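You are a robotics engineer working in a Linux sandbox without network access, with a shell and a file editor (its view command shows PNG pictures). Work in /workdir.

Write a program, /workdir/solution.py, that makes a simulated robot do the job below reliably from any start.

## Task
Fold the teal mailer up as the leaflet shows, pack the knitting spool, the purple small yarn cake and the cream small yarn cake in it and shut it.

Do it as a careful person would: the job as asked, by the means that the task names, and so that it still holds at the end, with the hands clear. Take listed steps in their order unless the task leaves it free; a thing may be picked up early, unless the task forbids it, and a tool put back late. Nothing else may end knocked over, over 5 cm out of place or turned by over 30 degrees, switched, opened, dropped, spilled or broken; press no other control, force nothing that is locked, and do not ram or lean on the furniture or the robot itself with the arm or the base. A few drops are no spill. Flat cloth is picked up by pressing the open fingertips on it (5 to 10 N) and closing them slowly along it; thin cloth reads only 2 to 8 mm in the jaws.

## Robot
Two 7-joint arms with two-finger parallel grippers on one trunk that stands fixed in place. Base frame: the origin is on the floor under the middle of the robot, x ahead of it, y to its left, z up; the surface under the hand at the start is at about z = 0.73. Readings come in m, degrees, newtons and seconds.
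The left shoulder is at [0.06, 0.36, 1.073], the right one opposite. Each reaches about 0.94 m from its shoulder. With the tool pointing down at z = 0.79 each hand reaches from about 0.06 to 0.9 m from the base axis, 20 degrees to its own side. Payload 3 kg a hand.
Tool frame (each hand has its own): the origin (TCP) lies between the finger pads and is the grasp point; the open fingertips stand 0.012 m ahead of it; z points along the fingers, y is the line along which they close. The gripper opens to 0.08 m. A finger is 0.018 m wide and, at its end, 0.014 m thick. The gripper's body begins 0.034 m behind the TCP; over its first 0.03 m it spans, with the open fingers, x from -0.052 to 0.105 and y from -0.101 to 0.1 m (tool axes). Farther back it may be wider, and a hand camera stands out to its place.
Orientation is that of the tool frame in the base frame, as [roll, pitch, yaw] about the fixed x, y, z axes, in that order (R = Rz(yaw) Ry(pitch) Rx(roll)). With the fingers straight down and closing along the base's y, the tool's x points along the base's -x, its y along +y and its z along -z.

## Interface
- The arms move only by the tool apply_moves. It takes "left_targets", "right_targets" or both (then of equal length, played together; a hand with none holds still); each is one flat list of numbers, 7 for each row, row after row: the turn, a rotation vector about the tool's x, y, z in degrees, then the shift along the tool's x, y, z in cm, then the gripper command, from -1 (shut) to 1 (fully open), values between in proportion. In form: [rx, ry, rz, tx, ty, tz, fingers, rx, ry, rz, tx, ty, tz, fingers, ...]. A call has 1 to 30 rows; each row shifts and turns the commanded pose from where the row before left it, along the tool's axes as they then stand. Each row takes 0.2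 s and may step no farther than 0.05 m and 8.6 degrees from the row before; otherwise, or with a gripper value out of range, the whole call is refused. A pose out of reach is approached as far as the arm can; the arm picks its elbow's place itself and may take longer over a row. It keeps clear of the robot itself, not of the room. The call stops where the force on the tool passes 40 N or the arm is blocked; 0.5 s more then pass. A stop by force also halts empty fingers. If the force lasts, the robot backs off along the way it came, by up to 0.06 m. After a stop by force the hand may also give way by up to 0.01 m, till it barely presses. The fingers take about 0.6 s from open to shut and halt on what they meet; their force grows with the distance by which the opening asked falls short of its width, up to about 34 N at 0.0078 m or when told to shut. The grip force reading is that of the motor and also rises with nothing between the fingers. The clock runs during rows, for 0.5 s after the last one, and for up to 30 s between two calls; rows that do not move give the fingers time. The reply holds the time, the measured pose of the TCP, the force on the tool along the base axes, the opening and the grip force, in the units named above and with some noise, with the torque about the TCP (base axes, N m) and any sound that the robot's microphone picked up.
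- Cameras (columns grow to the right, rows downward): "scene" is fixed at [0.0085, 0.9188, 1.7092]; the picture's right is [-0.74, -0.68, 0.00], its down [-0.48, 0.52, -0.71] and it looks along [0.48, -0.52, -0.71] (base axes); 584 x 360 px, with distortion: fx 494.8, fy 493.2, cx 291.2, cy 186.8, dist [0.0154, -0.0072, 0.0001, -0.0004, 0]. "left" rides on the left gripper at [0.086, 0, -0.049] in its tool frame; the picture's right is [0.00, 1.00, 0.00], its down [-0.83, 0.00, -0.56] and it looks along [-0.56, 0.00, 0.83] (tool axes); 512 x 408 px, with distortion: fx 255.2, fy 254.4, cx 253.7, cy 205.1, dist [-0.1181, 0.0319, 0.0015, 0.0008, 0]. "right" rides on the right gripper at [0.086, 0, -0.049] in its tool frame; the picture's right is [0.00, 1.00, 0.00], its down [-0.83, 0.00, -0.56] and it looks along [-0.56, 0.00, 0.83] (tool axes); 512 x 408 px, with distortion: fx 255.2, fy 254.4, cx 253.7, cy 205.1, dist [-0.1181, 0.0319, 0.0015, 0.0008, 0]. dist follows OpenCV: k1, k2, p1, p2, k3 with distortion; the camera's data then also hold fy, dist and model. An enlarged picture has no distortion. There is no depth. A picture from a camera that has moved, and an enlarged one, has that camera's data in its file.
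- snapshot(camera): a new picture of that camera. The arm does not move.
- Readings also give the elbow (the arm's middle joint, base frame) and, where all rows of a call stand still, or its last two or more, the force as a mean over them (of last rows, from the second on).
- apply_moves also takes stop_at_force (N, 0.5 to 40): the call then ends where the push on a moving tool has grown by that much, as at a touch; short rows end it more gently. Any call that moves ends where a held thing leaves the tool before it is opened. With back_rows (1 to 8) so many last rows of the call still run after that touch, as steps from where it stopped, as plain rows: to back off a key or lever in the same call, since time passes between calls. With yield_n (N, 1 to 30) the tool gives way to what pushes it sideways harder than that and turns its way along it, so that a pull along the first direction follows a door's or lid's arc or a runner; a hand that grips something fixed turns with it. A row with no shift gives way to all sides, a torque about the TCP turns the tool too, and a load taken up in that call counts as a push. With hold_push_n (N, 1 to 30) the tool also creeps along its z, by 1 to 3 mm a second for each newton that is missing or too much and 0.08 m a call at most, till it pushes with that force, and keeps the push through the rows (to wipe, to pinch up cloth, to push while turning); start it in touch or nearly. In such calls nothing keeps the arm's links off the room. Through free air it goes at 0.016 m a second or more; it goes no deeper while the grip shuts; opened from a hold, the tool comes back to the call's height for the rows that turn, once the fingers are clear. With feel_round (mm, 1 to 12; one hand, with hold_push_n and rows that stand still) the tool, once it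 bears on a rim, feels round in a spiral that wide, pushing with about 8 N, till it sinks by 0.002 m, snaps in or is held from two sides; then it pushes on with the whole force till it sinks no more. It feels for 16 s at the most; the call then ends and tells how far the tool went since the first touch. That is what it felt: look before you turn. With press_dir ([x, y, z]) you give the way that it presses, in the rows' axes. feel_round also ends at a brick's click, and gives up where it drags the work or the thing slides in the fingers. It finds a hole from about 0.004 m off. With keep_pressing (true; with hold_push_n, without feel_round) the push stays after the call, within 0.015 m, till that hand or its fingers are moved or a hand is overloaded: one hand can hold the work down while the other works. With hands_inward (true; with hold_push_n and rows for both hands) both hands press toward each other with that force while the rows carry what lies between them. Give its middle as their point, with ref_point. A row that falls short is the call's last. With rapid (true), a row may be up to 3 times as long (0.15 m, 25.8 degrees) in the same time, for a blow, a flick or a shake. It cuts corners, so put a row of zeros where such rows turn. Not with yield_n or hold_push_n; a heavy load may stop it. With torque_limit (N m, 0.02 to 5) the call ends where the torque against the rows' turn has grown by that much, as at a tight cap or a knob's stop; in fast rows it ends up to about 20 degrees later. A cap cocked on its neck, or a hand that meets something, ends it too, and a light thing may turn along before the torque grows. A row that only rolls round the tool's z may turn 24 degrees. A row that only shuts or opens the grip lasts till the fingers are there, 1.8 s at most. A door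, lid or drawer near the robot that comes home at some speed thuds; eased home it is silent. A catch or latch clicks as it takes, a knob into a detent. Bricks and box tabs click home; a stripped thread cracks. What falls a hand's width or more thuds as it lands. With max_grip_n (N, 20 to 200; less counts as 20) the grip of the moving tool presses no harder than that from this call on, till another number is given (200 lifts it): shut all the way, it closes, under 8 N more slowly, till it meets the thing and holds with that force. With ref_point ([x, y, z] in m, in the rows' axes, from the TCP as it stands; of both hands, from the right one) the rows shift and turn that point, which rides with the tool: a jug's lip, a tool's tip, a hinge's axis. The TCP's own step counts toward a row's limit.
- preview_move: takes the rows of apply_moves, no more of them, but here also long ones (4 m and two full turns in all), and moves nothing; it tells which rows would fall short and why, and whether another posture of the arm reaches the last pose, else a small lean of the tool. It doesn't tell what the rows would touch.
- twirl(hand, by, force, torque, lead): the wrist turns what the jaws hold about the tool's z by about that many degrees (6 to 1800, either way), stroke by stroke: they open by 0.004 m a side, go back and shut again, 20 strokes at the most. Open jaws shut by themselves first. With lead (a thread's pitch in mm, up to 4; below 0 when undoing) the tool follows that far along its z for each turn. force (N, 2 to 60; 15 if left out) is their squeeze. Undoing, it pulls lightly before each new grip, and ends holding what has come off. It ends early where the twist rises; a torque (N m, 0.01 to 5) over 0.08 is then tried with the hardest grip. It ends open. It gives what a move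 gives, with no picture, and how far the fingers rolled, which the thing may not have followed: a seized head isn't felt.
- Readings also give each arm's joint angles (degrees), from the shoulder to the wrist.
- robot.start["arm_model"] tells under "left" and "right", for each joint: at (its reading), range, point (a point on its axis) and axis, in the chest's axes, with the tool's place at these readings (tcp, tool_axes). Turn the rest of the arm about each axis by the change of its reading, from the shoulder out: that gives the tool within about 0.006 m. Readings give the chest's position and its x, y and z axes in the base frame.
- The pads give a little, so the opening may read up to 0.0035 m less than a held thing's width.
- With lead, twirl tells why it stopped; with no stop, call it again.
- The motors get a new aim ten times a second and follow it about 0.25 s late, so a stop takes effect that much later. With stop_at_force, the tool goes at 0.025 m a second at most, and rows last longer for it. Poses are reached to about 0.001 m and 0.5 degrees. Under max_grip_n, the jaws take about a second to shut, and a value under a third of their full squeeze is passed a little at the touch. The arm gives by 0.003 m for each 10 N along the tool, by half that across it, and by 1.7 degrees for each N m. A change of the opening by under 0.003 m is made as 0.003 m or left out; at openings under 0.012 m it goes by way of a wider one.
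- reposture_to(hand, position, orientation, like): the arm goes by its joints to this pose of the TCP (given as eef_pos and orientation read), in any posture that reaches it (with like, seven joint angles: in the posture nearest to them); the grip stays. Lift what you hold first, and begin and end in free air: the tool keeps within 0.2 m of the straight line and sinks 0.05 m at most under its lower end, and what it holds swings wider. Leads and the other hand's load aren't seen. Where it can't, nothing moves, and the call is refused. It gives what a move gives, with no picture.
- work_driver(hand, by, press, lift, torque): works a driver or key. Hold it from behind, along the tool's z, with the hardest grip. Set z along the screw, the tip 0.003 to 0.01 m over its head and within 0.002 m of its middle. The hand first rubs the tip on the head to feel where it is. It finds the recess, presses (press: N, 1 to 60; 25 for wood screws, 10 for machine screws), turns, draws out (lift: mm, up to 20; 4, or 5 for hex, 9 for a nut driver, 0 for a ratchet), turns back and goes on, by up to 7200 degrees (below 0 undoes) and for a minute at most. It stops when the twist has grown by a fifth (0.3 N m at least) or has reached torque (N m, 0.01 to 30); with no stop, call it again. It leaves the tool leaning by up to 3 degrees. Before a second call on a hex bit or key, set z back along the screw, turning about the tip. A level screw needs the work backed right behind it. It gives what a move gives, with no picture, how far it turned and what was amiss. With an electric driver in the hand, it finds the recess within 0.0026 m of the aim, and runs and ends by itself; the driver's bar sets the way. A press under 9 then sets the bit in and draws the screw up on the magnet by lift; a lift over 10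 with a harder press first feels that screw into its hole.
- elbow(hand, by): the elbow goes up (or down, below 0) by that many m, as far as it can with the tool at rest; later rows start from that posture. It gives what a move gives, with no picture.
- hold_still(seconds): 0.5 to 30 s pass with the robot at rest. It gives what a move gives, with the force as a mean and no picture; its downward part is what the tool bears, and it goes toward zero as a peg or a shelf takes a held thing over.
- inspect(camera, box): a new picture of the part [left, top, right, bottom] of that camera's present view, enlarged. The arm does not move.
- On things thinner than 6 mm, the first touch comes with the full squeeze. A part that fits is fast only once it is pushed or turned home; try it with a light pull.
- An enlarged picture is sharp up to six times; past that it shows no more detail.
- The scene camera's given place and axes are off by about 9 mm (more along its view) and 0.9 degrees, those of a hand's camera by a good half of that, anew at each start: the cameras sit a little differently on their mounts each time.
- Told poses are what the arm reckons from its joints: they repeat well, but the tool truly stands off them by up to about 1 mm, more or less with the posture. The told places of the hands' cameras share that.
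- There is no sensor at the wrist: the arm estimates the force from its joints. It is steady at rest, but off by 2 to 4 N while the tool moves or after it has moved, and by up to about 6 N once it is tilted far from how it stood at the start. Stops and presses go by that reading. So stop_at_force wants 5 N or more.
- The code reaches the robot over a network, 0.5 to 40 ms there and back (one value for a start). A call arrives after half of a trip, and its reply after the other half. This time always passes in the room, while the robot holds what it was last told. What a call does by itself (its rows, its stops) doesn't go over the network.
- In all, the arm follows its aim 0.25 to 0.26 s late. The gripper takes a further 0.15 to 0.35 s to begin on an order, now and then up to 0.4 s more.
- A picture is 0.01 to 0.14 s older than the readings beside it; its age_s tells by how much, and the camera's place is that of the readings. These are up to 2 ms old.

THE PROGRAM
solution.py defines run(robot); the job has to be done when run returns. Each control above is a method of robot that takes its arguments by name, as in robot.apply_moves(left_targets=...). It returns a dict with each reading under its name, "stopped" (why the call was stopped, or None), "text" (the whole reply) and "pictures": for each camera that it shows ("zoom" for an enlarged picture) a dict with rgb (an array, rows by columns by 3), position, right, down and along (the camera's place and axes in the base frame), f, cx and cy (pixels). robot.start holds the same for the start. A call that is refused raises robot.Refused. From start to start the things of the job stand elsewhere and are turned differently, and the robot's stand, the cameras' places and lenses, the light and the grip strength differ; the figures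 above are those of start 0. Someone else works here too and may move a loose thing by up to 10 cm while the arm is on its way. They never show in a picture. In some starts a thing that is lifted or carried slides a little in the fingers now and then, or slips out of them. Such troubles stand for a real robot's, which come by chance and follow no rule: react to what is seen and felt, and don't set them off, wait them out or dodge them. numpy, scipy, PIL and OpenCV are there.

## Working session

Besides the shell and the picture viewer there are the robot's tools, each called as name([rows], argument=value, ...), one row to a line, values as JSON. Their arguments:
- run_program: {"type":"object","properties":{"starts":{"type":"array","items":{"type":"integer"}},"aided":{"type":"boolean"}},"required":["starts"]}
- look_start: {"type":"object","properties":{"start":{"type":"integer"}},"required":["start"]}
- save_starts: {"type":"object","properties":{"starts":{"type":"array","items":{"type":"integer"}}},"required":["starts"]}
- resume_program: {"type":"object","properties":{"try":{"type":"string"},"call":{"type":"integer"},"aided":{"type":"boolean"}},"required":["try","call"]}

Start 0 reads:
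clock: 0.0
left_eef_pos: [0.6195, 0.2538, 1.0568]
left_orientation: [-180.0, 0.0, -179.9]
left_ft_force: [0.0, 0.0, 0.0]
left_ft_torque: [0.0, 0.0, 0.0]
left_gripper_width: 0.0799
left_grasp_force: 0.1
left_joint angles: [6.6, 4.5, 4.3, 115.1, -0.4, 60.4, 11.1]
left_elbow: [0.165, 0.342, 1.382]
right_eef_pos: [0.5216, -0.2544, 0.9887]
right_orientation: [180.0, 0.0, 180.0]
right_ft_force: [0.0, 0.0, 0.0]
right_ft_torque: [0.0, 0.0, 0.0]
right_gripper_width: 0.0799
right_grasp_force: 0.0
right_joint angles: [7.4, -6.3, 5.4, 139.0, 0.8, 47.2, 12.2]
right_elbow: [0.106, -0.346, 1.3961]
chest position: [0.0001, -0.0001, 1.073]
chest axes: [[1.0, 0.0004, 0.0], [-0.0004, 1.0, 0.0], [0.0, 0.0, 1.0]]
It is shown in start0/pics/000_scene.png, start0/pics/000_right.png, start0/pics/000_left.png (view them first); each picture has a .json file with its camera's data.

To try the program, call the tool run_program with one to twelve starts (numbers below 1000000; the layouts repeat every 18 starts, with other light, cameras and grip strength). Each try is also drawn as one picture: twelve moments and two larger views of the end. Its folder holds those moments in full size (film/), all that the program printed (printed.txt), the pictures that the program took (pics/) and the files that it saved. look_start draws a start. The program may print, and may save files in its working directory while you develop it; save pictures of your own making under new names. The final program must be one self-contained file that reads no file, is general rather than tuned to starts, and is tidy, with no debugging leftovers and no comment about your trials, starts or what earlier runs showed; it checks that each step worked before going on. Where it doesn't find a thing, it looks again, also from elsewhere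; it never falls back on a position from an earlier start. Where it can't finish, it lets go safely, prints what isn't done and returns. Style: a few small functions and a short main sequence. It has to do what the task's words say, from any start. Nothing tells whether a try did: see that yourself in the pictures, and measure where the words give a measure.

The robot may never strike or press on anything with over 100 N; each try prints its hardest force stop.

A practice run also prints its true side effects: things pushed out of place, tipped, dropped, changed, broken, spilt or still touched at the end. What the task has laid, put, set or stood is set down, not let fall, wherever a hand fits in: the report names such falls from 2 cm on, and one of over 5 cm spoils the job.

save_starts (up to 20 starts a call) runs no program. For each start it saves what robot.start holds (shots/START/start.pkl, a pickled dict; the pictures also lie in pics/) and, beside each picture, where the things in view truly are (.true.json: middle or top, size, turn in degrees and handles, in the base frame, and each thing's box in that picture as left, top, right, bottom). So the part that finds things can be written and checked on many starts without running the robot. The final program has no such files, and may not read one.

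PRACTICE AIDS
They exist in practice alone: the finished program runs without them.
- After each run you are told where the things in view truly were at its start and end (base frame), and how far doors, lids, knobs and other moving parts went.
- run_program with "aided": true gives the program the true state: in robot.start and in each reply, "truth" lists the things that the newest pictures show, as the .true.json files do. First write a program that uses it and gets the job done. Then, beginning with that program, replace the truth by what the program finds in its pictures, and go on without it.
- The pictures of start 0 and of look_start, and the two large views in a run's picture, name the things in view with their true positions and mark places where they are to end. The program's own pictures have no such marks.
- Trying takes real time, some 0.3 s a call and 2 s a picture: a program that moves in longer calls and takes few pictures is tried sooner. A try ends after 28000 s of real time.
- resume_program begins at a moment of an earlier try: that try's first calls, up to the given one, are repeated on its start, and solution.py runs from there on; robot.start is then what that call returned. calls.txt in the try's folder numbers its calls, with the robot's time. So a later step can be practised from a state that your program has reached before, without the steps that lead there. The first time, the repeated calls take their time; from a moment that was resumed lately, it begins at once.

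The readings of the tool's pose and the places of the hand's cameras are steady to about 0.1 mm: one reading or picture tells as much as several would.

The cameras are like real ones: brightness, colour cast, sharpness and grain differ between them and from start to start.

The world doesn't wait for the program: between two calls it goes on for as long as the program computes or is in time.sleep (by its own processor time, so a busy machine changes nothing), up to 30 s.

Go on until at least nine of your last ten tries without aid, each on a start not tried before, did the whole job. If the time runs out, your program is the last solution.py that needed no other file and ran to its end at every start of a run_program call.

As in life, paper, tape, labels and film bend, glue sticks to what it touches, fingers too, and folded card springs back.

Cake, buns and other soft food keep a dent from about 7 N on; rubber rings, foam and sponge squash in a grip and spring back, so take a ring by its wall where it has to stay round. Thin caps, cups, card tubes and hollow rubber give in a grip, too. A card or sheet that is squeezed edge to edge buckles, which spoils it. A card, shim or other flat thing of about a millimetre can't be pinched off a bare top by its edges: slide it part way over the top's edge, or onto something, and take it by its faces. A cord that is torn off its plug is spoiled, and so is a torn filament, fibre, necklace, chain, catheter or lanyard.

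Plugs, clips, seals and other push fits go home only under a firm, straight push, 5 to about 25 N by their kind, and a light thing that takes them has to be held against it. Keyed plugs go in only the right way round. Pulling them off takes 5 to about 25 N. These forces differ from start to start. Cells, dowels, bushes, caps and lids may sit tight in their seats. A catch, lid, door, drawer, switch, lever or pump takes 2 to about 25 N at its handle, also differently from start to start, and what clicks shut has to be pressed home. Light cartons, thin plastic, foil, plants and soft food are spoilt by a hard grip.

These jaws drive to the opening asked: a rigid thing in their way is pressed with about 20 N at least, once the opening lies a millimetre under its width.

```bash
cd /workdir; ls -laR . | head -50; cat start0/pics/*.json; nproc; free -g
```

```text
.:
total 16
drwxr-xr-x  4 agent agent 4096 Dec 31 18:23 .
drwxr-xr-x 22 root  root  4096 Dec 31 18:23 ..
drwxr-xr-x  2 agent agent 4096 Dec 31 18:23 pics
drwxr-xr-x  3 agent agent 4096 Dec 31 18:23 start0

./pics:
total 8
drwxr-xr-x 2 agent agent 4096 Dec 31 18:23 .
drwxr-xr-x 4 agent agent 4096 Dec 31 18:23 ..

./start0:
total 12
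drwxr-xr-x 3 agent agent 4096 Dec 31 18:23 .
drwxr-xr-x 4 agent agent 4096 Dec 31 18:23 ..
drwxr-xr-x 2 agent agent 4096 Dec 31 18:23 pics

./start0/pics:
total 916
drwxr-xr-x 2 agent agent   4096 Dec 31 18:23 .
drwxr-xr-x 3 agent agent   4096 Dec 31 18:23 ..
-rw-r--r-- 1 agent agent    272 Jan  1  1970 000_left.json
-rw-r--r-- 1 agent agent 305289 Jan  1  1970 000_left.png
-rw-r--r-- 1 agent agent    274 Jan  1  1970 000_right.json
-rw-r--r-- 1 agent agent 305104 Jan  1  1970 000_right.png
-rw-r--r-- 1 agent agent    277 Jan  1  1970 000_scene.json
-rw-r--r-- 1 agent agent 302074 Jan  1  1970 000_scene.png
{"position": [0.5336, 0.2532, 1.1048], "right": [-0.0022, 1.0, -0.0009], "down": [0.827, 0.0023, 0.5623], "along": [0.5623, 0.0004, -0.827], "f": 255.2, "cx": 253.7, "cy": 205.1, "fy": 254.4, "dist": [-0.1181, 0.0319, 0.0015, 0.0008, 0], "model": "radial", "age_s": 0.043}{"position": [0.4361, -0.2545, 1.0381], "right": [-0.0003, 1.0, -0.0006], "down": [0.827, 0.0006, 0.5622], "along": [0.5622, -0.0004, -0.827], "f": 255.2, "cx": 253.7, "cy": 205.1, "fy": 254.4, "dist": [-0.1181, 0.0319, 0.0015, 0.0008, 0], "model": "radial", "age_s": 0.029}{"position": [0.0085, 0.9188, 1.7092], "right": [-0.7352, -0.6778, 0.0], "down": [-0.479, 0.5196, -0.7075], "along": [0.4796, -0.5202, -0.7067], "f": 494.8, "cx": 291.2, "cy": 186.8, "fy": 493.2, "dist": [0.0154, -0.0072, 0.0001, -0.0004, 0], "model": "radial", "age_s": 0.104}2
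               total        used        free      shared  buff/cache   available
Mem:               3           0           3           0           0           3
Swap:              0           0           0
```

View /workdir/start0/pics/000_scene.png

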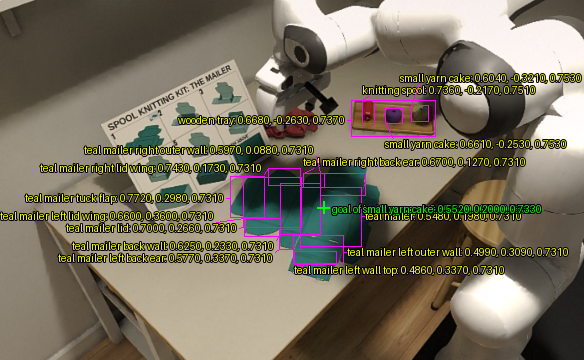

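View /workdir/start0/pics/000_right.png

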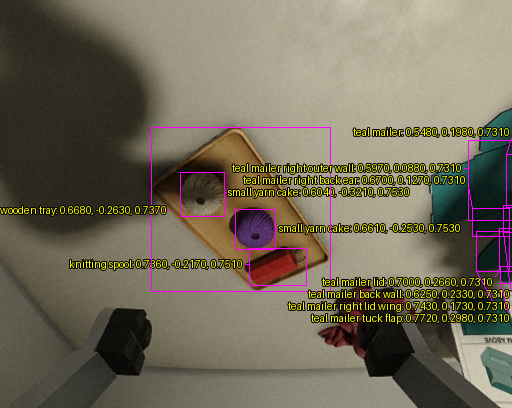

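View /workdir/start0/pics/000_left.png

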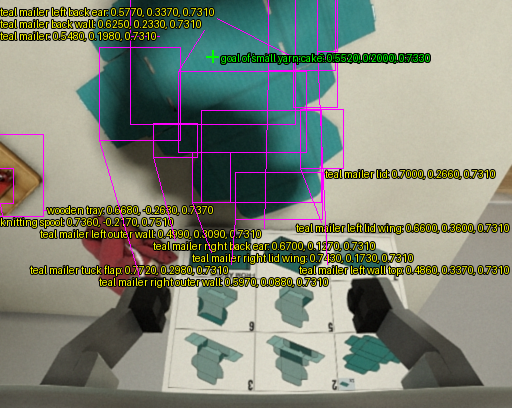

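save_starts(starts=[0,1,2,3,4,5,6,7,8,9,10,11,12,13,14,15,16,17])

```text
shots/0: start.pkl, pics/000_scene.true.json, pics/000_right.true.json, pics/000_left.true.json
shots/1: start.pkl, pics/000_scene.true.json, pics/000_right.true.json, pics/000_left.true.json
shots/2: start.pkl, pics/000_scene.true.json, pics/000_right.true.json, pics/000_left.true.json
shots/3: start.pkl, pics/000_scene.true.json, pics/000_right.true.json, pics/000_left.true.json
shots/4: start.pkl, pics/000_scene.true.json, pics/000_right.true.json, pics/000_left.true.json
shots/5: start.pkl, pics/000_scene.true.json, pics/000_right.true.json, pics/000_left.true.json
shots/6: start.pkl, pics/000_scene.true.json, pics/000_right.true.json, pics/000_left.true.json
shots/7: start.pkl, pics/000_scene.true.json, pics/000_right.true.json, pics/000_left.true.json
shots/8: start.pkl, pics/000_scene.true.json, pics/000_right.true.json, pics/000_left.true.json
shots/9: start.pkl, pics/000_scene.true.json, pics/000_right.true.json, pics/000_left.true.json
shots/10: start.pkl, pics/000_scene.true.json, pics/000_right.true.json, pics/000_left.true.json
shots/11: start.pkl, pics/000_scene.true.json, pics/000_right.true.json, pics/000_left.true.json
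shots/12: start.pkl, pics/000_scene.true.json, pics/000_right.true.json, pics/000_left.true.json
shots/13: start.pkl, pics/000_scene.true.json, pics/000_right.true.json, pics/000_left.true.json
shots/14: start.pkl, pics/000_scene.true.json, pics/000_right.true.json, pics/000_left.true.json
shots/15: start.pkl, pics/000_scene.true.json, pics/000_right.true.json, pics/000_left.true.json
shots/16: start.pkl, pics/000_scene.true.json, pics/000_right.true.json, pics/000_left.true.json
shots/17: start.pkl, pics/000_scene.true.json, pics/000_right.true.json, pics/000_left.true.json
```

```bash
cd /workdir; ls -la shots/0 shots/0/pics; python3 -c "
import json,pickle
for c in ['scene','left','right']:
    print(c); 
    d=json.load(open(f'shots/0/pics/000_{c}.true.json'))
    if isinstance(d,dict):
        for k,v in d.items():
            if isinstance(v,list):
                print(k)
                for e in v: print('  ',e)
            else: print(k,v)
    else:
        for e in d: print('  ',e)
s=pickle.load(open('shots/0/start.pkl','rb'))
for k,v in s.items():
    if k!='pictures': print(k,v)
for k,v in s['pictures'].items(): print(k,{a:(b if a!='rgb' else b.shape) for a,b in v.items()})
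"; python3 -V; pip list 2>/dev/null
```

```text
shots/0:
total 1860
drwxr-xr-x  3 agent agent    4096 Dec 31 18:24 .
drwxr-xr-x 20 agent agent    4096 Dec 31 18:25 ..
drwxr-xr-x  2 agent agent    4096 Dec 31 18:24 pics
-rw-r--r--  1 agent agent 1889079 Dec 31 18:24 start.pkl

shots/0/pics:
total 896
drwxr-xr-x 2 agent agent   4096 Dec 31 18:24 .
drwxr-xr-x 3 agent agent   4096 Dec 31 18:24 ..
-rw-r--r-- 1 agent agent    272 Jan  1  1970 000_left.json
-rw-r--r-- 1 agent agent 292661 Jan  1  1970 000_left.png
-rw-r--r-- 1 agent agent   3251 Jan  1  1970 000_left.true.json
-rw-r--r-- 1 agent agent    274 Jan  1  1970 000_right.json
-rw-r--r-- 1 agent agent 303848 Jan  1  1970 000_right.png
-rw-r--r-- 1 agent agent   3206 Jan  1  1970 000_right.true.json
-rw-r--r-- 1 agent agent    277 Jan  1  1970 000_scene.json
-rw-r--r-- 1 agent agent 281179 Jan  1  1970 000_scene.png
-rw-r--r-- 1 agent agent   3322 Jan  1  1970 000_scene.true.json
scene
time_s 0.0
things
   {'name': 'teal mailer', 'centre': [0.548, 0.198, 0.731], 'size': [0.186, 0.113, 0.003], 'yaw': -66.0, 'tilt': 0, 'foot_top_z': [0.73, 0.733], 'box': [300, 187, 361, 246]}
   {'name': 'knitting spool', 'centre': [0.736, -0.217, 0.751], 'size': [0.092, 0.034, 0.034], 'yaw': 124.0, 'tilt': 0, 'foot_top_z': [0.734, 0.768], 'box': [362, 100, 374, 123]}
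   {'name': 'teal mailer inside', 'top': [0.552, 0.2, 0.733], 'size': [0.142, 0.086], 'yaw': -66.0}
   {'name': 'small yarn cake', 'centre': [0.661, -0.253, 0.753], 'size': [0.054, 0.054, 0.038], 'yaw': -56.0, 'tilt': 0, 'foot_top_z': [0.734, 0.772], 'box': [385, 108, 402, 123]}
   {'name': 'small yarn cake', 'centre': [0.604, -0.321, 0.753], 'size': [0.054, 0.054, 0.038], 'yaw': -16.0, 'tilt': 0, 'foot_top_z': [0.734, 0.772], 'box': [411, 105, 428, 121]}
   {'name': 'wooden tray', 'centre': [0.668, -0.263, 0.737], 'size': [0.15, 0.26, 0.014], 'yaw': 124.0, 'tilt': 0, 'foot_top_z': [0.73, 0.744], 'box': [351, 100, 435, 136]}
   {'name': 'teal mailer back wall', 'centre': [0.625, 0.233, 0.731], 'moves': 'turns', 'axis': [0.4, -0.91, 0.0], 'pivot': [0.6, 0.221, 0.731], 'now': -0.0, 'shut_open': [90.0, 0.0], 'box': [280, 183, 320, 234]}
   {'name': 'teal mailer lid', 'centre': [0.7, 0.266, 0.731], 'moves': 'turns', 'axis': [0.4, -0.91, 0.0], 'pivot': [0.65, 0.244, 0.731], 'now': -0.0, 'shut_open': [90.0, 0.0], 'box': [243, 177, 301, 227]}
   {'name': 'teal mailer left back ear', 'centre': [0.577, 0.337, 0.731], 'handles': [[0.566, 0.353, 0.731]], 'moves': 'turns', 'axis': [0.91, 0.4, 0.0], 'pivot': [0.589, 0.315, 0.731], 'now': 0.0, 'shut_open': [90.0, 0.0], 'box': [279, 229, 300, 249]}
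   {'name': 'teal mailer left lid wing', 'centre': [0.66, 0.36, 0.731], 'handles': [[0.664, 0.381, 0.731]], 'moves': 'turns', 'axis': [0.91, 0.4, 0.0], 'pivot': [0.665, 0.34, 0.731], 'now': 0.0, 'shut_open': [90.0, 0.0], 'box': [244, 218, 280, 236]}
   {'name': 'teal mailer left outer wall', 'centre': [0.499, 0.309, 0.731], 'moves': 'turns', 'axis': [0.91, 0.4, 0.0], 'pivot': [0.51, 0.284, 0.731], 'now': -0.0, 'shut_open': [90.0, 0.0], 'box': [293, 235, 343, 263]}
   {'name': 'teal mailer right back ear', 'centre': [0.67, 0.127, 0.731], 'handles': [[0.674, 0.107, 0.731]], 'moves': 'turns', 'axis': [-0.91, -0.4, 0.0], 'pivot': [0.662, 0.151, 0.731], 'now': 0.0, 'shut_open': [90.0, 0.0], 'box': [303, 173, 324, 187]}
   {'name': 'teal mailer right lid wing', 'centre': [0.743, 0.173, 0.731], 'handles': [[0.761, 0.161, 0.731]], 'moves': 'turns', 'axis': [-0.91, -0.4, 0.0], 'pivot': [0.732, 0.19, 0.731], 'now': 0.0, 'shut_open': [90.0, 0.0], 'box': [268, 168, 300, 185]}
   {'name': 'teal mailer left wall top', 'centre': [0.486, 0.337, 0.731], 'moves': 'turns', 'axis': [0.91, 0.4, 0.0], 'pivot': [0.488, 0.334, 0.731], 'now': 0.0, 'shut_open': [90.0, 0.0], 'box': [294, 251, 336, 264]}
   {'name': 'teal mailer tuck flap', 'centre': [0.772, 0.298, 0.731], 'handles': [[0.787, 0.304, 0.731]], 'moves': 'turns', 'axis': [0.4, -0.91, 0.0], 'pivot': [0.75, 0.288, 0.731], 'now': -0.0, 'shut_open': [90.0, 0.0], 'box': [230, 176, 264, 217]}
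   {'name': 'teal mailer right outer wall', 'centre': [0.597, 0.088, 0.731], 'moves': 'turns', 'axis': [-0.91, -0.4, 0.0], 'pivot': [0.586, 0.113, 0.731], 'now': -0.0, 'shut_open': [90.0, 0.0], 'box': [320, 173, 365, 195]}
left
time_s 0.0
things
   {'name': 'teal mailer', 'centre': [0.548, 0.198, 0.731], 'size': [0.186, 0.113, 0.003], 'yaw': -66.0, 'tilt': 0, 'foot_top_z': [0.73, 0.733], 'box': [130, -8, 295, 124]}
   {'name': 'knitting spool', 'centre': [0.736, -0.217, 0.751], 'size': [0.092, 0.034, 0.034], 'yaw': 124.0, 'tilt': 0, 'foot_top_z': [0.734, 0.768], 'box': [-8, 168, 13, 203]}
   {'name': 'teal mailer inside', 'top': [0.552, 0.2, 0.733], 'size': [0.142, 0.086], 'yaw': -66.0}
   {'name': 'small yarn cake', 'centre': [0.661, -0.253, 0.753], 'size': [0.054, 0.054, 0.038], 'yaw': -56.0, 'tilt': 0, 'foot_top_z': [0.734, 0.772]}
   {'name': 'small yarn cake', 'centre': [0.604, -0.321, 0.753], 'size': [0.054, 0.054, 0.038], 'yaw': -16.0, 'tilt': 0, 'foot_top_z': [0.734, 0.772]}
   {'name': 'wooden tray', 'centre': [0.668, -0.263, 0.737], 'size': [0.15, 0.26, 0.014], 'yaw': 124.0, 'tilt': 0, 'foot_top_z': [0.73, 0.744], 'box': [-8, 134, 43, 216]}
   {'name': 'teal mailer back wall', 'centre': [0.625, 0.233, 0.731], 'moves': 'turns', 'axis': [0.4, -0.91, 0.0], 'pivot': [0.6, 0.221, 0.731], 'now': -0.0, 'shut_open': [90.0, 0.0], 'box': [178, 71, 306, 152]}
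   {'name': 'teal mailer lid', 'centre': [0.7, 0.266, 0.731], 'moves': 'turns', 'axis': [0.4, -0.91, 0.0], 'pivot': [0.65, 0.244, 0.731], 'now': -0.0, 'shut_open': [90.0, 0.0], 'box': [201, 110, 321, 202]}
   {'name': 'teal mailer left back ear', 'centre': [0.577, 0.337, 0.731], 'handles': [[0.566, 0.353, 0.731]], 'moves': 'turns', 'axis': [0.91, 0.4, 0.0], 'pivot': [0.589, 0.315, 0.731], 'now': 0.0, 'shut_open': [90.0, 0.0], 'box': [293, 57, 337, 107]}
   {'name': 'teal mailer left lid wing', 'centre': [0.66, 0.36, 0.731], 'handles': [[0.664, 0.381, 0.731]], 'moves': 'turns', 'axis': [0.91, 0.4, 0.0], 'pivot': [0.665, 0.34, 0.731], 'now': 0.0, 'shut_open': [90.0, 0.0], 'box': [300, 109, 343, 168]}
   {'name': 'teal mailer left outer wall', 'centre': [0.499, 0.309, 0.731], 'moves': 'turns', 'axis': [0.91, 0.4, 0.0], 'pivot': [0.51, 0.284, 0.731], 'now': -0.0, 'shut_open': [90.0, 0.0], 'box': [268, -9, 335, 70]}
   {'name': 'teal mailer right back ear', 'centre': [0.67, 0.127, 0.731], 'handles': [[0.674, 0.107, 0.731]], 'moves': 'turns', 'axis': [-0.91, -0.4, 0.0], 'pivot': [0.662, 0.151, 0.731], 'now': 0.0, 'shut_open': [90.0, 0.0], 'box': [153, 123, 197, 157]}
   {'name': 'teal mailer right lid wing', 'centre': [0.743, 0.173, 0.731], 'handles': [[0.761, 0.161, 0.731]], 'moves': 'turns', 'axis': [-0.91, -0.4, 0.0], 'pivot': [0.732, 0.19, 0.731], 'now': 0.0, 'shut_open': [90.0, 0.0], 'box': [192, 152, 230, 202]}
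   {'name': 'teal mailer left wall top', 'centre': [0.486, 0.337, 0.731], 'moves': 'turns', 'axis': [0.91, 0.4, 0.0], 'pivot': [0.488, 0.334, 0.731], 'now': 0.0, 'shut_open': [90.0, 0.0], 'box': [317, -8, 337, 51]}
   {'name': 'teal mailer tuck flap', 'centre': [0.772, 0.298, 0.731], 'handles': [[0.787, 0.304, 0.731]], 'moves': 'turns', 'axis': [0.4, -0.91, 0.0], 'pivot': [0.75, 0.288, 0.731], 'now': -0.0, 'shut_open': [90.0, 0.0], 'box': [235, 172, 322, 219]}
   {'name': 'teal mailer right outer wall', 'centre': [0.597, 0.088, 0.731], 'moves': 'turns', 'axis': [-0.91, -0.4, 0.0], 'pivot': [0.586, 0.113, 0.731], 'now': -0.0, 'shut_open': [90.0, 0.0], 'box': [99, 47, 180, 140]}
right
time_s 0.0
things
   {'name': 'teal mailer', 'centre': [0.548, 0.198, 0.731], 'size': [0.186, 0.113, 0.003], 'yaw': -66.0, 'tilt': 0, 'foot_top_z': [0.73, 0.733], 'box': [506, 154, 517, 207]}
   {'name': 'knitting spool', 'centre': [0.736, -0.217, 0.751], 'size': [0.092, 0.034, 0.034], 'yaw': 124.0, 'tilt': 0, 'foot_top_z': [0.734, 0.768], 'box': [249, 248, 306, 285]}
   {'name': 'teal mailer inside', 'top': [0.552, 0.2, 0.733], 'size': [0.142, 0.086], 'yaw': -66.0}
   {'name': 'small yarn cake', 'centre': [0.661, -0.253, 0.753], 'size': [0.054, 0.054, 0.038], 'yaw': -56.0, 'tilt': 0, 'foot_top_z': [0.734, 0.772], 'box': [235, 209, 275, 249]}
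   {'name': 'small yarn cake', 'centre': [0.604, -0.321, 0.753], 'size': [0.054, 0.054, 0.038], 'yaw': -16.0, 'tilt': 0, 'foot_top_z': [0.734, 0.772], 'box': [180, 172, 224, 216]}
   {'name': 'wooden tray', 'centre': [0.668, -0.263, 0.737], 'size': [0.15, 0.26, 0.014], 'yaw': 124.0, 'tilt': 0, 'foot_top_z': [0.73, 0.744], 'box': [151, 127, 330, 291]}
   {'name': 'teal mailer back wall', 'centre': [0.625, 0.233, 0.731], 'moves': 'turns', 'axis': [0.4, -0.91, 0.0], 'pivot': [0.6, 0.221, 0.731], 'now': -0.0, 'shut_open': [90.0, 0.0], 'box': [503, 205, 517, 232]}
   {'name': 'teal mailer lid', 'centre': [0.7, 0.266, 0.731], 'moves': 'turns', 'axis': [0.4, -0.91, 0.0], 'pivot': [0.65, 0.244, 0.731], 'now': -0.0, 'shut_open': [90.0, 0.0], 'box': [499, 228, 517, 271]}
   {'name': 'teal mailer left back ear', 'centre': [0.577, 0.337, 0.731], 'handles': [[0.566, 0.353, 0.731]], 'moves': 'turns', 'axis': [0.91, 0.4, 0.0], 'pivot': [0.589, 0.315, 0.731], 'now': 0.0, 'shut_open': [90.0, 0.0]}
   {'name': 'teal mailer left lid wing', 'centre': [0.66, 0.36, 0.731], 'handles': [[0.664, 0.381, 0.731]], 'moves': 'turns', 'axis': [0.91, 0.4, 0.0], 'pivot': [0.665, 0.34, 0.731], 'now': 0.0, 'shut_open': [90.0, 0.0]}
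   {'name': 'teal mailer left outer wall', 'centre': [0.499, 0.309, 0.731], 'moves': 'turns', 'axis': [0.91, 0.4, 0.0], 'pivot': [0.51, 0.284, 0.731], 'now': -0.0, 'shut_open': [90.0, 0.0]}
   {'name': 'teal mailer right back ear', 'centre': [0.67, 0.127, 0.731], 'handles': [[0.674, 0.107, 0.731]], 'moves': 'turns', 'axis': [-0.91, -0.4, 0.0], 'pivot': [0.662, 0.151, 0.731], 'now': 0.0, 'shut_open': [90.0, 0.0], 'box': [472, 208, 509, 236]}
   {'name': 'teal mailer right lid wing', 'centre': [0.743, 0.173, 0.731], 'handles': [[0.761, 0.161, 0.731]], 'moves': 'turns', 'axis': [-0.91, -0.4, 0.0], 'pivot': [0.732, 0.19, 0.731], 'now': 0.0, 'shut_open': [90.0, 0.0], 'box': [476, 231, 509, 271]}
   {'name': 'teal mailer left wall top', 'centre': [0.486, 0.337, 0.731], 'moves': 'turns', 'axis': [0.91, 0.4, 0.0], 'pivot': [0.488, 0.334, 0.731], 'now': 0.0, 'shut_open': [90.0, 0.0]}
   {'name': 'teal mailer tuck flap', 'centre': [0.772, 0.298, 0.731], 'handles': [[0.787, 0.304, 0.731]], 'moves': 'turns', 'axis': [0.4, -0.91, 0.0], 'pivot': [0.75, 0.288, 0.731], 'now': -0.0, 'shut_open': [90.0, 0.0], 'box': [500, 266, 517, 283]}
   {'name': 'teal mailer right outer wall', 'centre': [0.597, 0.088, 0.731], 'moves': 'turns', 'axis': [-0.91, -0.4, 0.0], 'pivot': [0.586, 0.113, 0.731], 'now': -0.0, 'shut_open': [90.0, 0.0], 'box': [468, 140, 517, 220]}
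stopped None
text clock: 0.0
left_eef_pos: [0.6195, 0.2538, 1.0568]
left_orientation: [-180.0, 0.0, -179.9]
left_ft_force: [0.0, 0.0, 0.0]
left_ft_torque: [0.0, 0.0, 0.0]
left_gripper_width: 0.0799
left_grasp_force: 0.1
left_joint angles: [6.6, 4.5, 4.3, 115.1, -0.4, 60.4, 11.1]
left_elbow: [0.165, 0.342, 1.382]
right_eef_pos: [0.5216, -0.2544, 0.9887]
right_orientation: [180.0, 0.0, 180.0]
right_ft_force: [0.0, 0.0, 0.0]
right_ft_torque: [0.0, 0.0, 0.0]
right_gripper_width: 0.0799
right_grasp_force: 0.0
right_joint angles: [7.4, -6.3, 5.4, 139.0, 0.8, 47.2, 12.2]
right_elbow: [0.106, -0.346, 1.3961]
chest position: [0.0001, -0.0001, 1.073]
chest axes: [[1.0, 0.0004, 0.0], [-0.0004, 1.0, 0.0], [0.0, 0.0, 1.0]]
clock 0.0
left_eef_pos [0.6195, 0.2538, 1.0568]
left_orientation [-180.0, 0.0, -179.9]
left_ft_force [0.0, 0.0, 0.0]
left_ft_torque [0.0, 0.0, 0.0]
left_gripper_width 0.0799
left_grasp_force 0.1
left_joint angles [6.6, 4.5, 4.3, 115.1, -0.4, 60.4, 11.1]
left_elbow [0.165, 0.342, 1.382]
right_eef_pos [0.5216, -0.2544, 0.9887]
right_orientation [180.0, 0.0, 180.0]
right_ft_force [0.0, 0.0, 0.0]
right_ft_torque [0.0, 0.0, 0.0]
right_gripper_width 0.0799
right_grasp_force 0.0
right_joint angles [7.4, -6.3, 5.4, 139.0, 0.8, 47.2, 12.2]
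right_elbow [0.106, -0.346, 1.3961]
chest position [0.0001, -0.0001, 1.073]
chest axes [[1.0, 0.0004, 0.0], [-0.0004, 1.0, 0.0], [0.0, 0.0, 1.0]]
arm_model {'left': {'at': [6.56, 4.49, 4.31, 115.08, -0.39, 60.43, 11.11], 'range': [[-164.0, 164.0], [-99.0, 99.0], [-164.0, 164.0], [6.0, 174.0], [-164.0, 164.0], [-33.0, 179.0], [-209.0, 119.0]], 'point': [[0.06, 0.36, 0.0], [0.06, 0.36, 0.0], [0.0846, 0.3572, 0.315], [0.1654, 0.3416, 0.3086], [0.5332, 0.2704, 0.1909], [0.5332, 0.2704, 0.1909], [0.6196, 0.2535, 0.0839]], 'axis': [[0.0, 0.0, -1.0], [0.1143, 0.9934, 0.0], [-0.0778, 0.0089, -0.9969], [0.1883, 0.9821, -0.0059], [-0.8538, 0.1667, 0.4933], [0.1916, 0.9815, 0.0], [-0.0002, 0.0, 1.0]], 'slides': [False, False, False, False, False, False, False], 'tcp': [0.6197, 0.2535, -0.0161], 'tool_axes': [[-1.0, -0.0012, -0.0002], [-0.0012, 1.0, 0.0], [0.0002, 0.0, -1.0]]}, 'right': {'at': [7.37, -6.25, 5.44, 139.0, 0.83, 47.23, 12.23], 'range': [[-164.0, 164.0], [-99.0, 99.0], [-164.0, 164.0], [6.0, 174.0], [-164.0, 164.0], [-33.0, 179.0], [-209.0, 119.0]], 'point': [[0.06, -0.36, 0.0], [0.06, -0.36, 0.0], [0.0259, -0.3644, 0.3141], [0.1058, -0.3462, 0.3231], [0.4358, -0.2735, 0.1228], [0.4358, -0.2735, 0.1228], [0.5218, -0.2548, 0.0158]], 'axis': [[0.0, 0.0, 1.0], [-0.1283, 0.9917, 0.0], [-0.108, -0.014, 0.9941], [-0.2212, 0.9752, -0.0103], [0.7174, 0.1555, -0.6791], [-0.2116, 0.9774, 0.0004], [0.0, 0.0004, -1.0]], 'slides': [False, False, False, False, False, False, False], 'tcp': [0.5218, -0.2548, -0.0842], 'tool_axes': [[-1.0, 0.0002, 0.0], [0.0002, 1.0, 0.0003], [0.0, 0.0004, -1.0]]}}
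scene {'position': array([0.0085, 0.9188, 1.7092]), 'right': array([-0.7352, -0.6778,  0.    ]), 'down': array([-0.479 ,  0.5196, -0.7075]), 'along': array([ 0.4796, -0.5202, -0.7067]), 'f': 494.8, 'cx': 291.2, 'cy': 186.8, 'fy': 493.2, 'dist': array([ 0.0154, -0.0072,  0.0001, -0.0004,  0.    ]), 'model': 'radial', 'age_s': 0.104, 'rgb': (360, 584, 3)}
right {'position': array([ 0.4361, -0.2545,  1.0381]), 'right': array([-3.e-04,  1.e+00, -6.e-04]), 'down': array([8.270e-01, 6.000e-04, 5.622e-01]), 'along': array([ 5.622e-01, -4.000e-04, -8.270e-01]), 'f': 255.2, 'cx': 253.7, 'cy': 205.1, 'fy': 254.4, 'dist': array([-0.1181,  0.0319,  0.0015,  0.0008,  0.    ]), 'model': 'radial', 'age_s': 0.029, 'rgb': (408, 512, 3)}
left {'position': array([0.5336, 0.2532, 1.1048]), 'right': array([-2.2e-03,  1.0e+00, -9.0e-04]), 'down': array([0.827 , 0.0023, 0.5623]), 'along': array([ 5.623e-01,  4.000e-04, -8.270e-01]), 'f': 255.2, 'cx': 253.7, 'cy': 205.1, 'fy': 254.4, 'dist': array([-0.1181,  0.0319,  0.0015,  0.0008,  0.    ]), 'model': 'radial', 'age_s': 0.043, 'rgb': (408, 512, 3)}
Python 3.13.15
```

```bash
cd /workdir; mkdir -p v; python3 -c "
from PIL import Image
import numpy as np
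for k in range(2):
    W=Image.new('RGB',(584*3,360*3))
    for i in range(9):
        W.paste(Image.open(f'shots/{k*9+i}/pics/000_scene.png'),((i%3)*584,(i//3)*360))
    W.save(f'v/scenes{k}.png')
im=Image.open('shots/0/pics/000_scene.png').resize((584*3,360*3),Image.LANCZOS); im.save('v/s0.png')
"; python3 -c "import cv2,scipy,numpy;print(cv2.__version__,scipy.__version__,numpy.__version__)"; python3 -c "import matplotlib" ; python3 -c "import mujoco"
```

```text
4.12.0 1.16.1 2.3.5Traceback (most recent call last):
  File "<string>", line 1, in <module>
    import matplotlib
ModuleNotFoundError: No module named 'matplotlib'
```

View /workdir/v/s0.png

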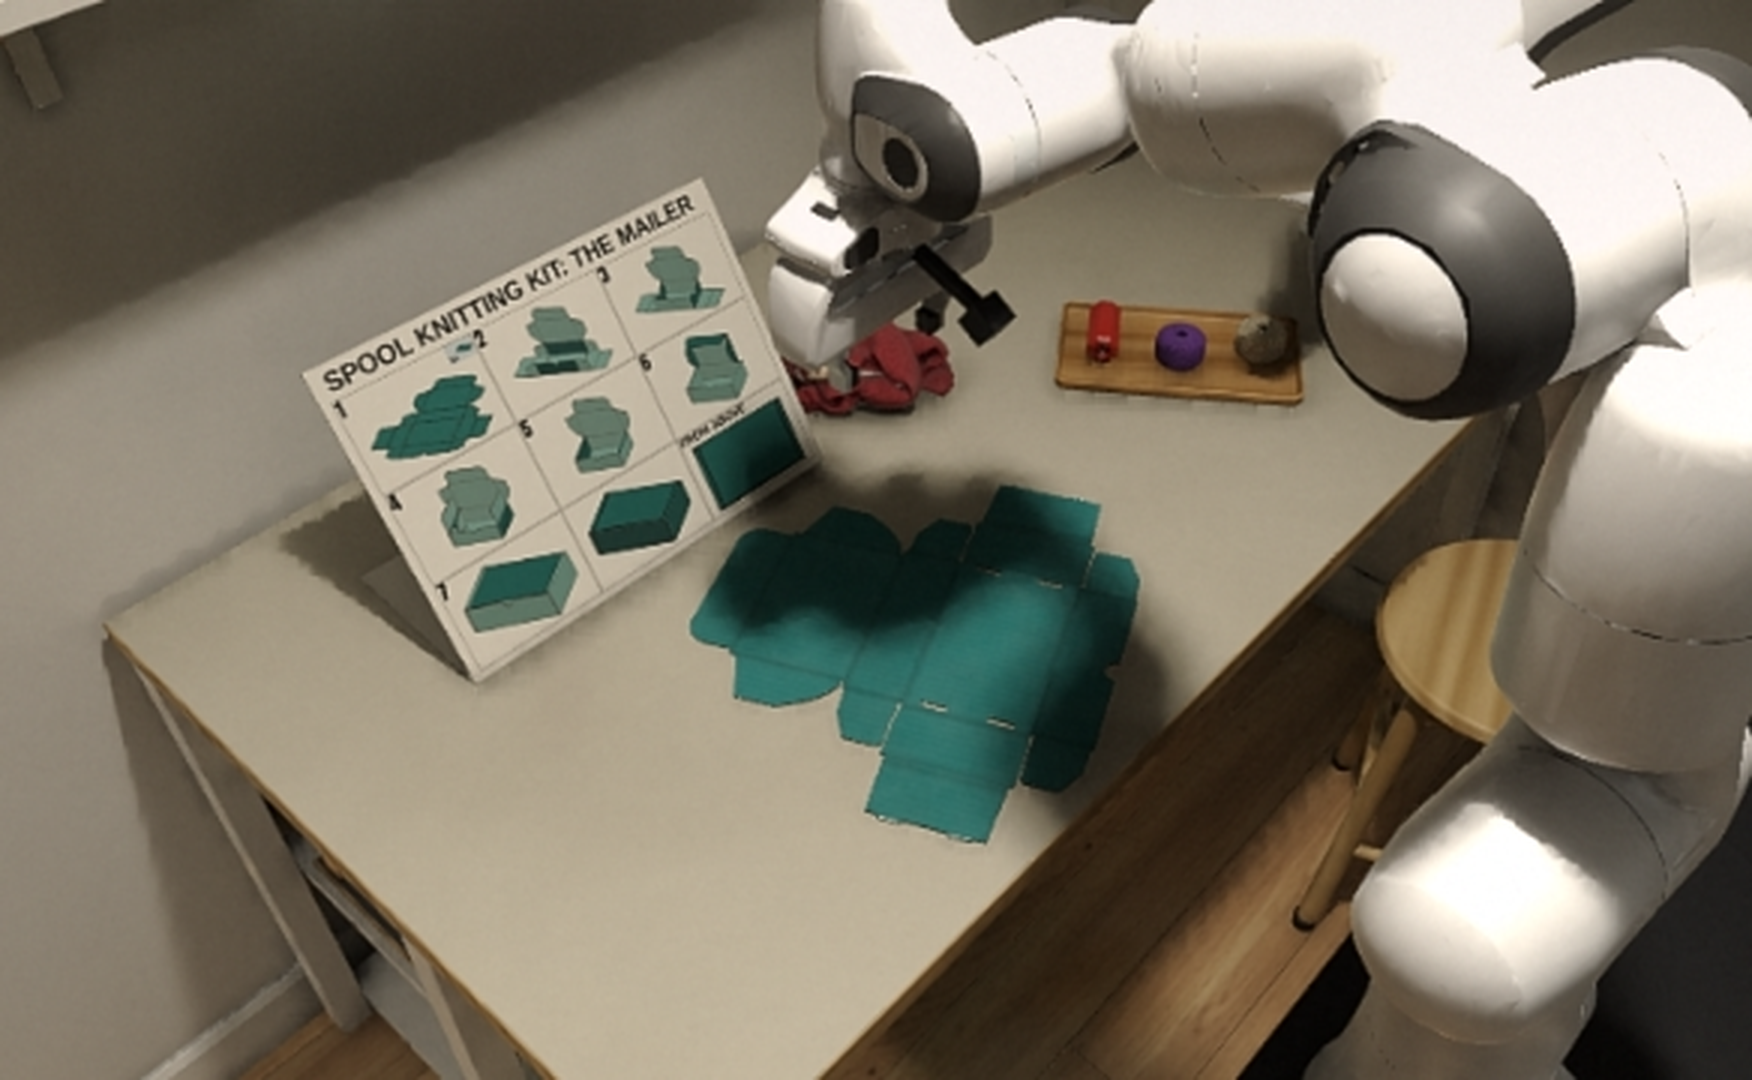

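View /workdir/v/scenes0.png

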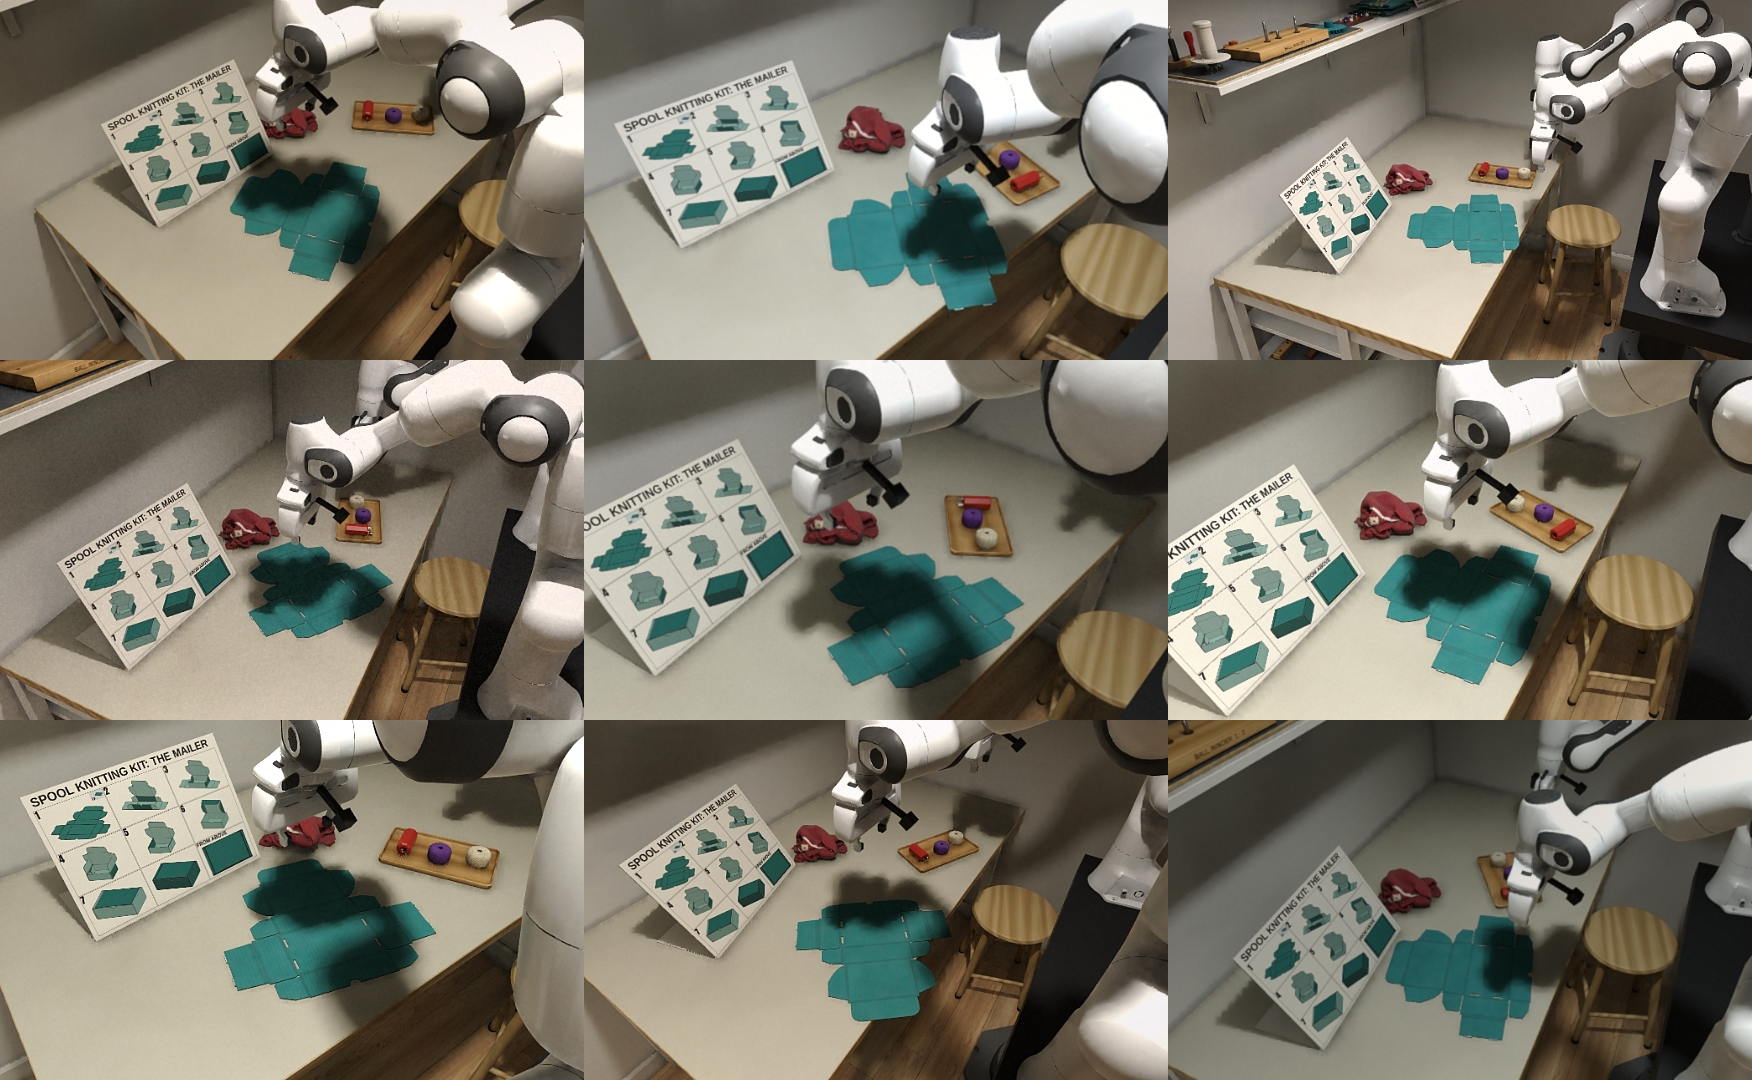

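View /workdir/v/scenes1.png

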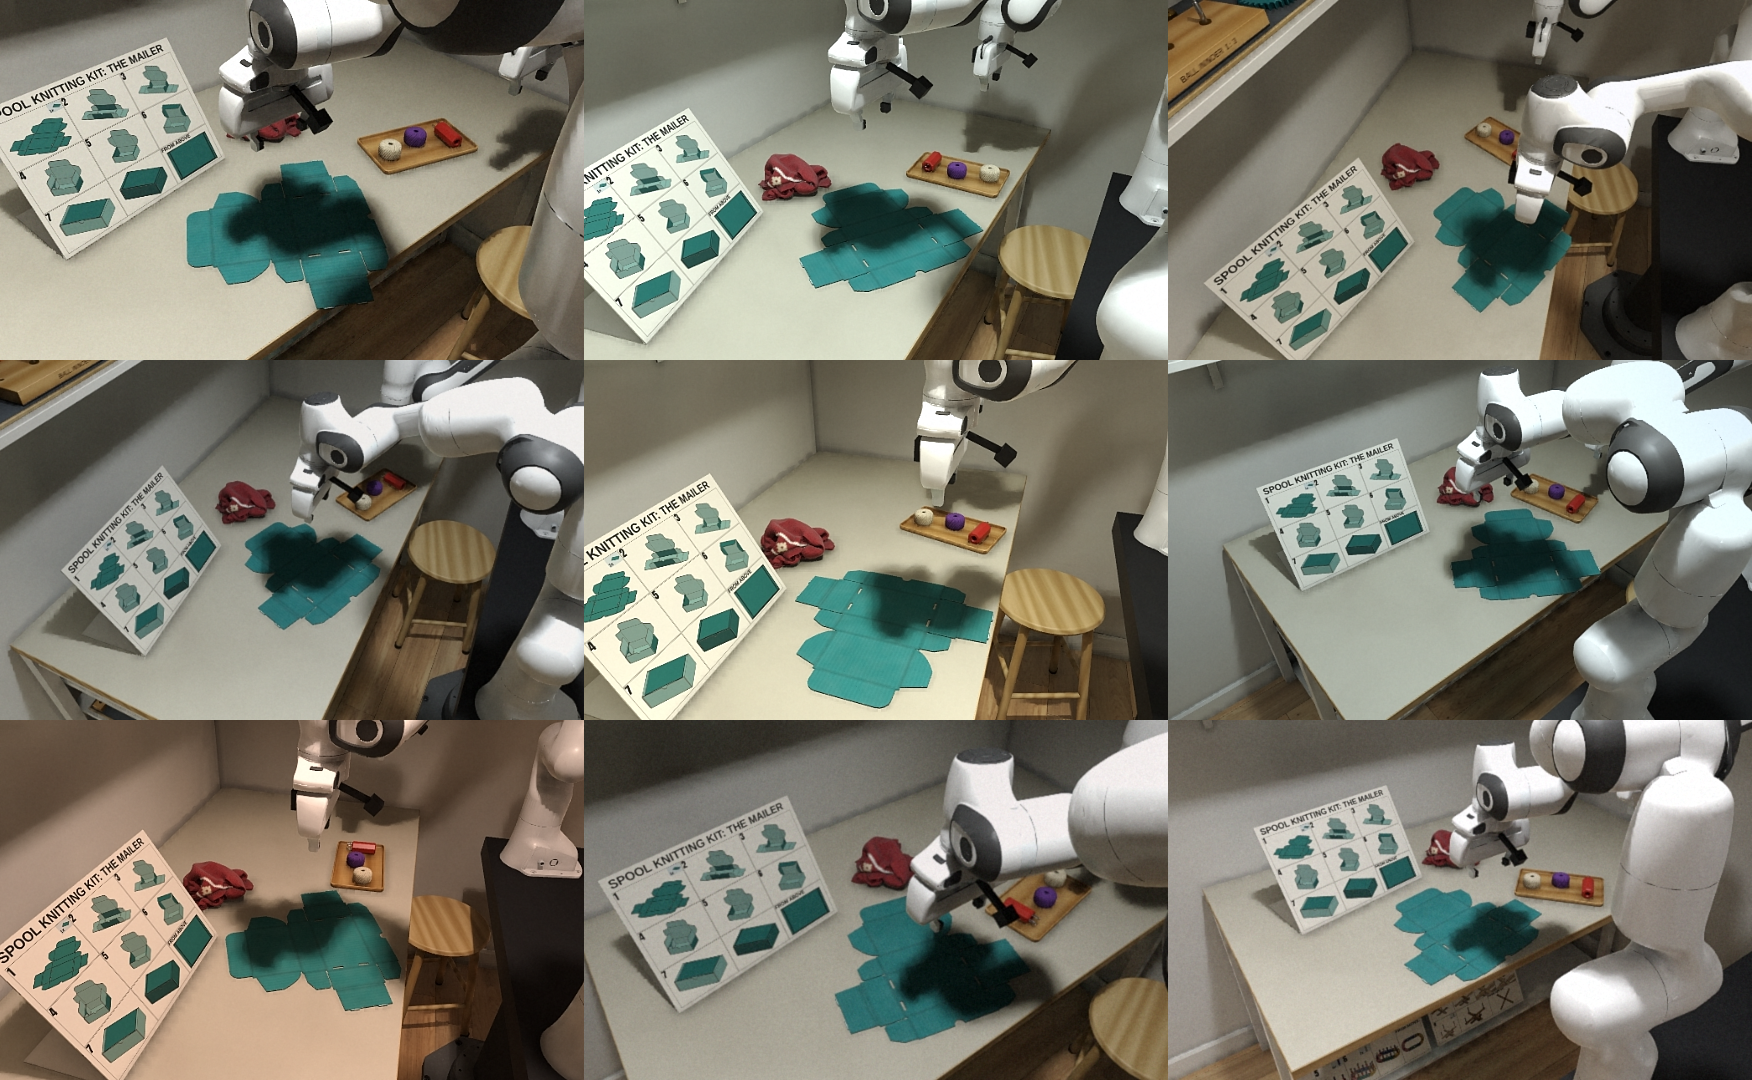

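```bash
cd /workdir; python3 -c "import mujoco; print(mujoco.__version__)"; python3 -c "
import pkgutil
print(sorted(m.name for m in pkgutil.iter_modules() if 'site-packages' in str(getattr(m.module_finder,'path',''))))"; which gcc g++ cc; python3 -c "
import json,pickle,numpy as np
for i in range(18):
    T={}
    for c in ['scene','left','right']:
        d=json.load(open(f'shots/{i}/pics/000_{c}.true.json'))
        k=0
        for e in d['things']:
            n=e['name']
            if n=='small yarn cake': n+=str(k);k+=1
            T[n]=e
    s=pickle.load(open(f'shots/{i}/start.pkl','rb'))
    m=T['teal mailer']; l=T['teal mailer lid']
    d=np.array(l['centre'])-m['centre']
    print(i,m['centre'],m['size'],m['yaw'],'lid dir %.0f'%np.degrees(np.arctan2(d[1],d[0])),'tray',T['wooden tray']['centre'],T['wooden tray']['yaw'],'spool',T['knitting spool']['centre'],T['knitting spool']['yaw'],T['knitting spool']['size'],T['small yarn cake0']['size'], s['left_eef_pos'],s['right_eef_pos'], s['chest position'], [n for n in T if not n.startswith('teal') and n not in('wooden tray','knitting spool','small yarn cake0','small yarn cake1')])
"
```

```text
3.10.0
['OpenGL', 'PIL', 'absl', 'etils', 'fsspec', 'glfw', 'importlib_resources', 'mujoco', 'numpy', 'scipy', 'typing_extensions', 'zipp']
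0 [0.548, 0.198, 0.731] [0.186, 0.113, 0.003] -66.0 lid dir 24 tray [0.668, -0.263, 0.737] 124.0 spool [0.736, -0.217, 0.751] 124.0 [0.092, 0.034, 0.034] [0.054, 0.054, 0.038] [0.6195, 0.2538, 1.0568] [0.5216, -0.2544, 0.9887] [0.0001, -0.0001, 1.073] []
1 [0.572, 0.075, 0.731] [0.186, 0.113, 0.003] -30.0 lid dir 60 tray [0.626, -0.203, 0.737] -100.0 spool [0.545, -0.19, 0.751] -100.0 [0.092, 0.034, 0.034] [0.054, 0.054, 0.038] [0.5239, 0.1324, 0.9655] [0.528, -0.3088, 0.9701] [-0.0001, -0.0001, 1.073] []which: no gcc in (/usr/local/sbin:/usr/local/bin:/usr/sbin:/usr/bin:/sbin:/bin)
which: no g++ in (/usr/local/sbin:/usr/local/bin:/usr/sbin:/usr/bin:/sbin:/bin)
which: no cc in (/usr/local/sbin:/usr/local/bin:/usr/sbin:/usr/bin:/sbin:/bin)
Traceback (most recent call last):
  File "<string>", line 13, in <module>
    m=T['teal mailer']; l=T['teal mailer lid']
                          ~^^^^^^^^^^^^^^^^^^^
KeyError: 'teal mailer lid'
```

```bash
cd /workdir; cat > solution.py <<'EOF'
import numpy as np, pickle
from scipy.spatial.transform import Rotation as Rot
def run(robot):
    s=robot.start
    out=[]
    for box in ([95,55,195,145],[175,55,275,145],[115,135,215,225],[185,105,285,195],[140,105,170,130]):
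        r=robot.inspect(camera='scene',box=box)
        print(r['text'])
        out.append(r)
    print(r.keys(), r['pictures']['zoom'].keys(), r['pictures']['zoom']['rgb'].shape)
    r=robot.apply_moves(left_targets=[0,0,0,0,0,0,1])
    print(r.keys(), r['pictures'].keys(), r['text'])
    print([a for a in dir(robot) if not a.startswith('_')])
EOF
```

```text
(no output)
```

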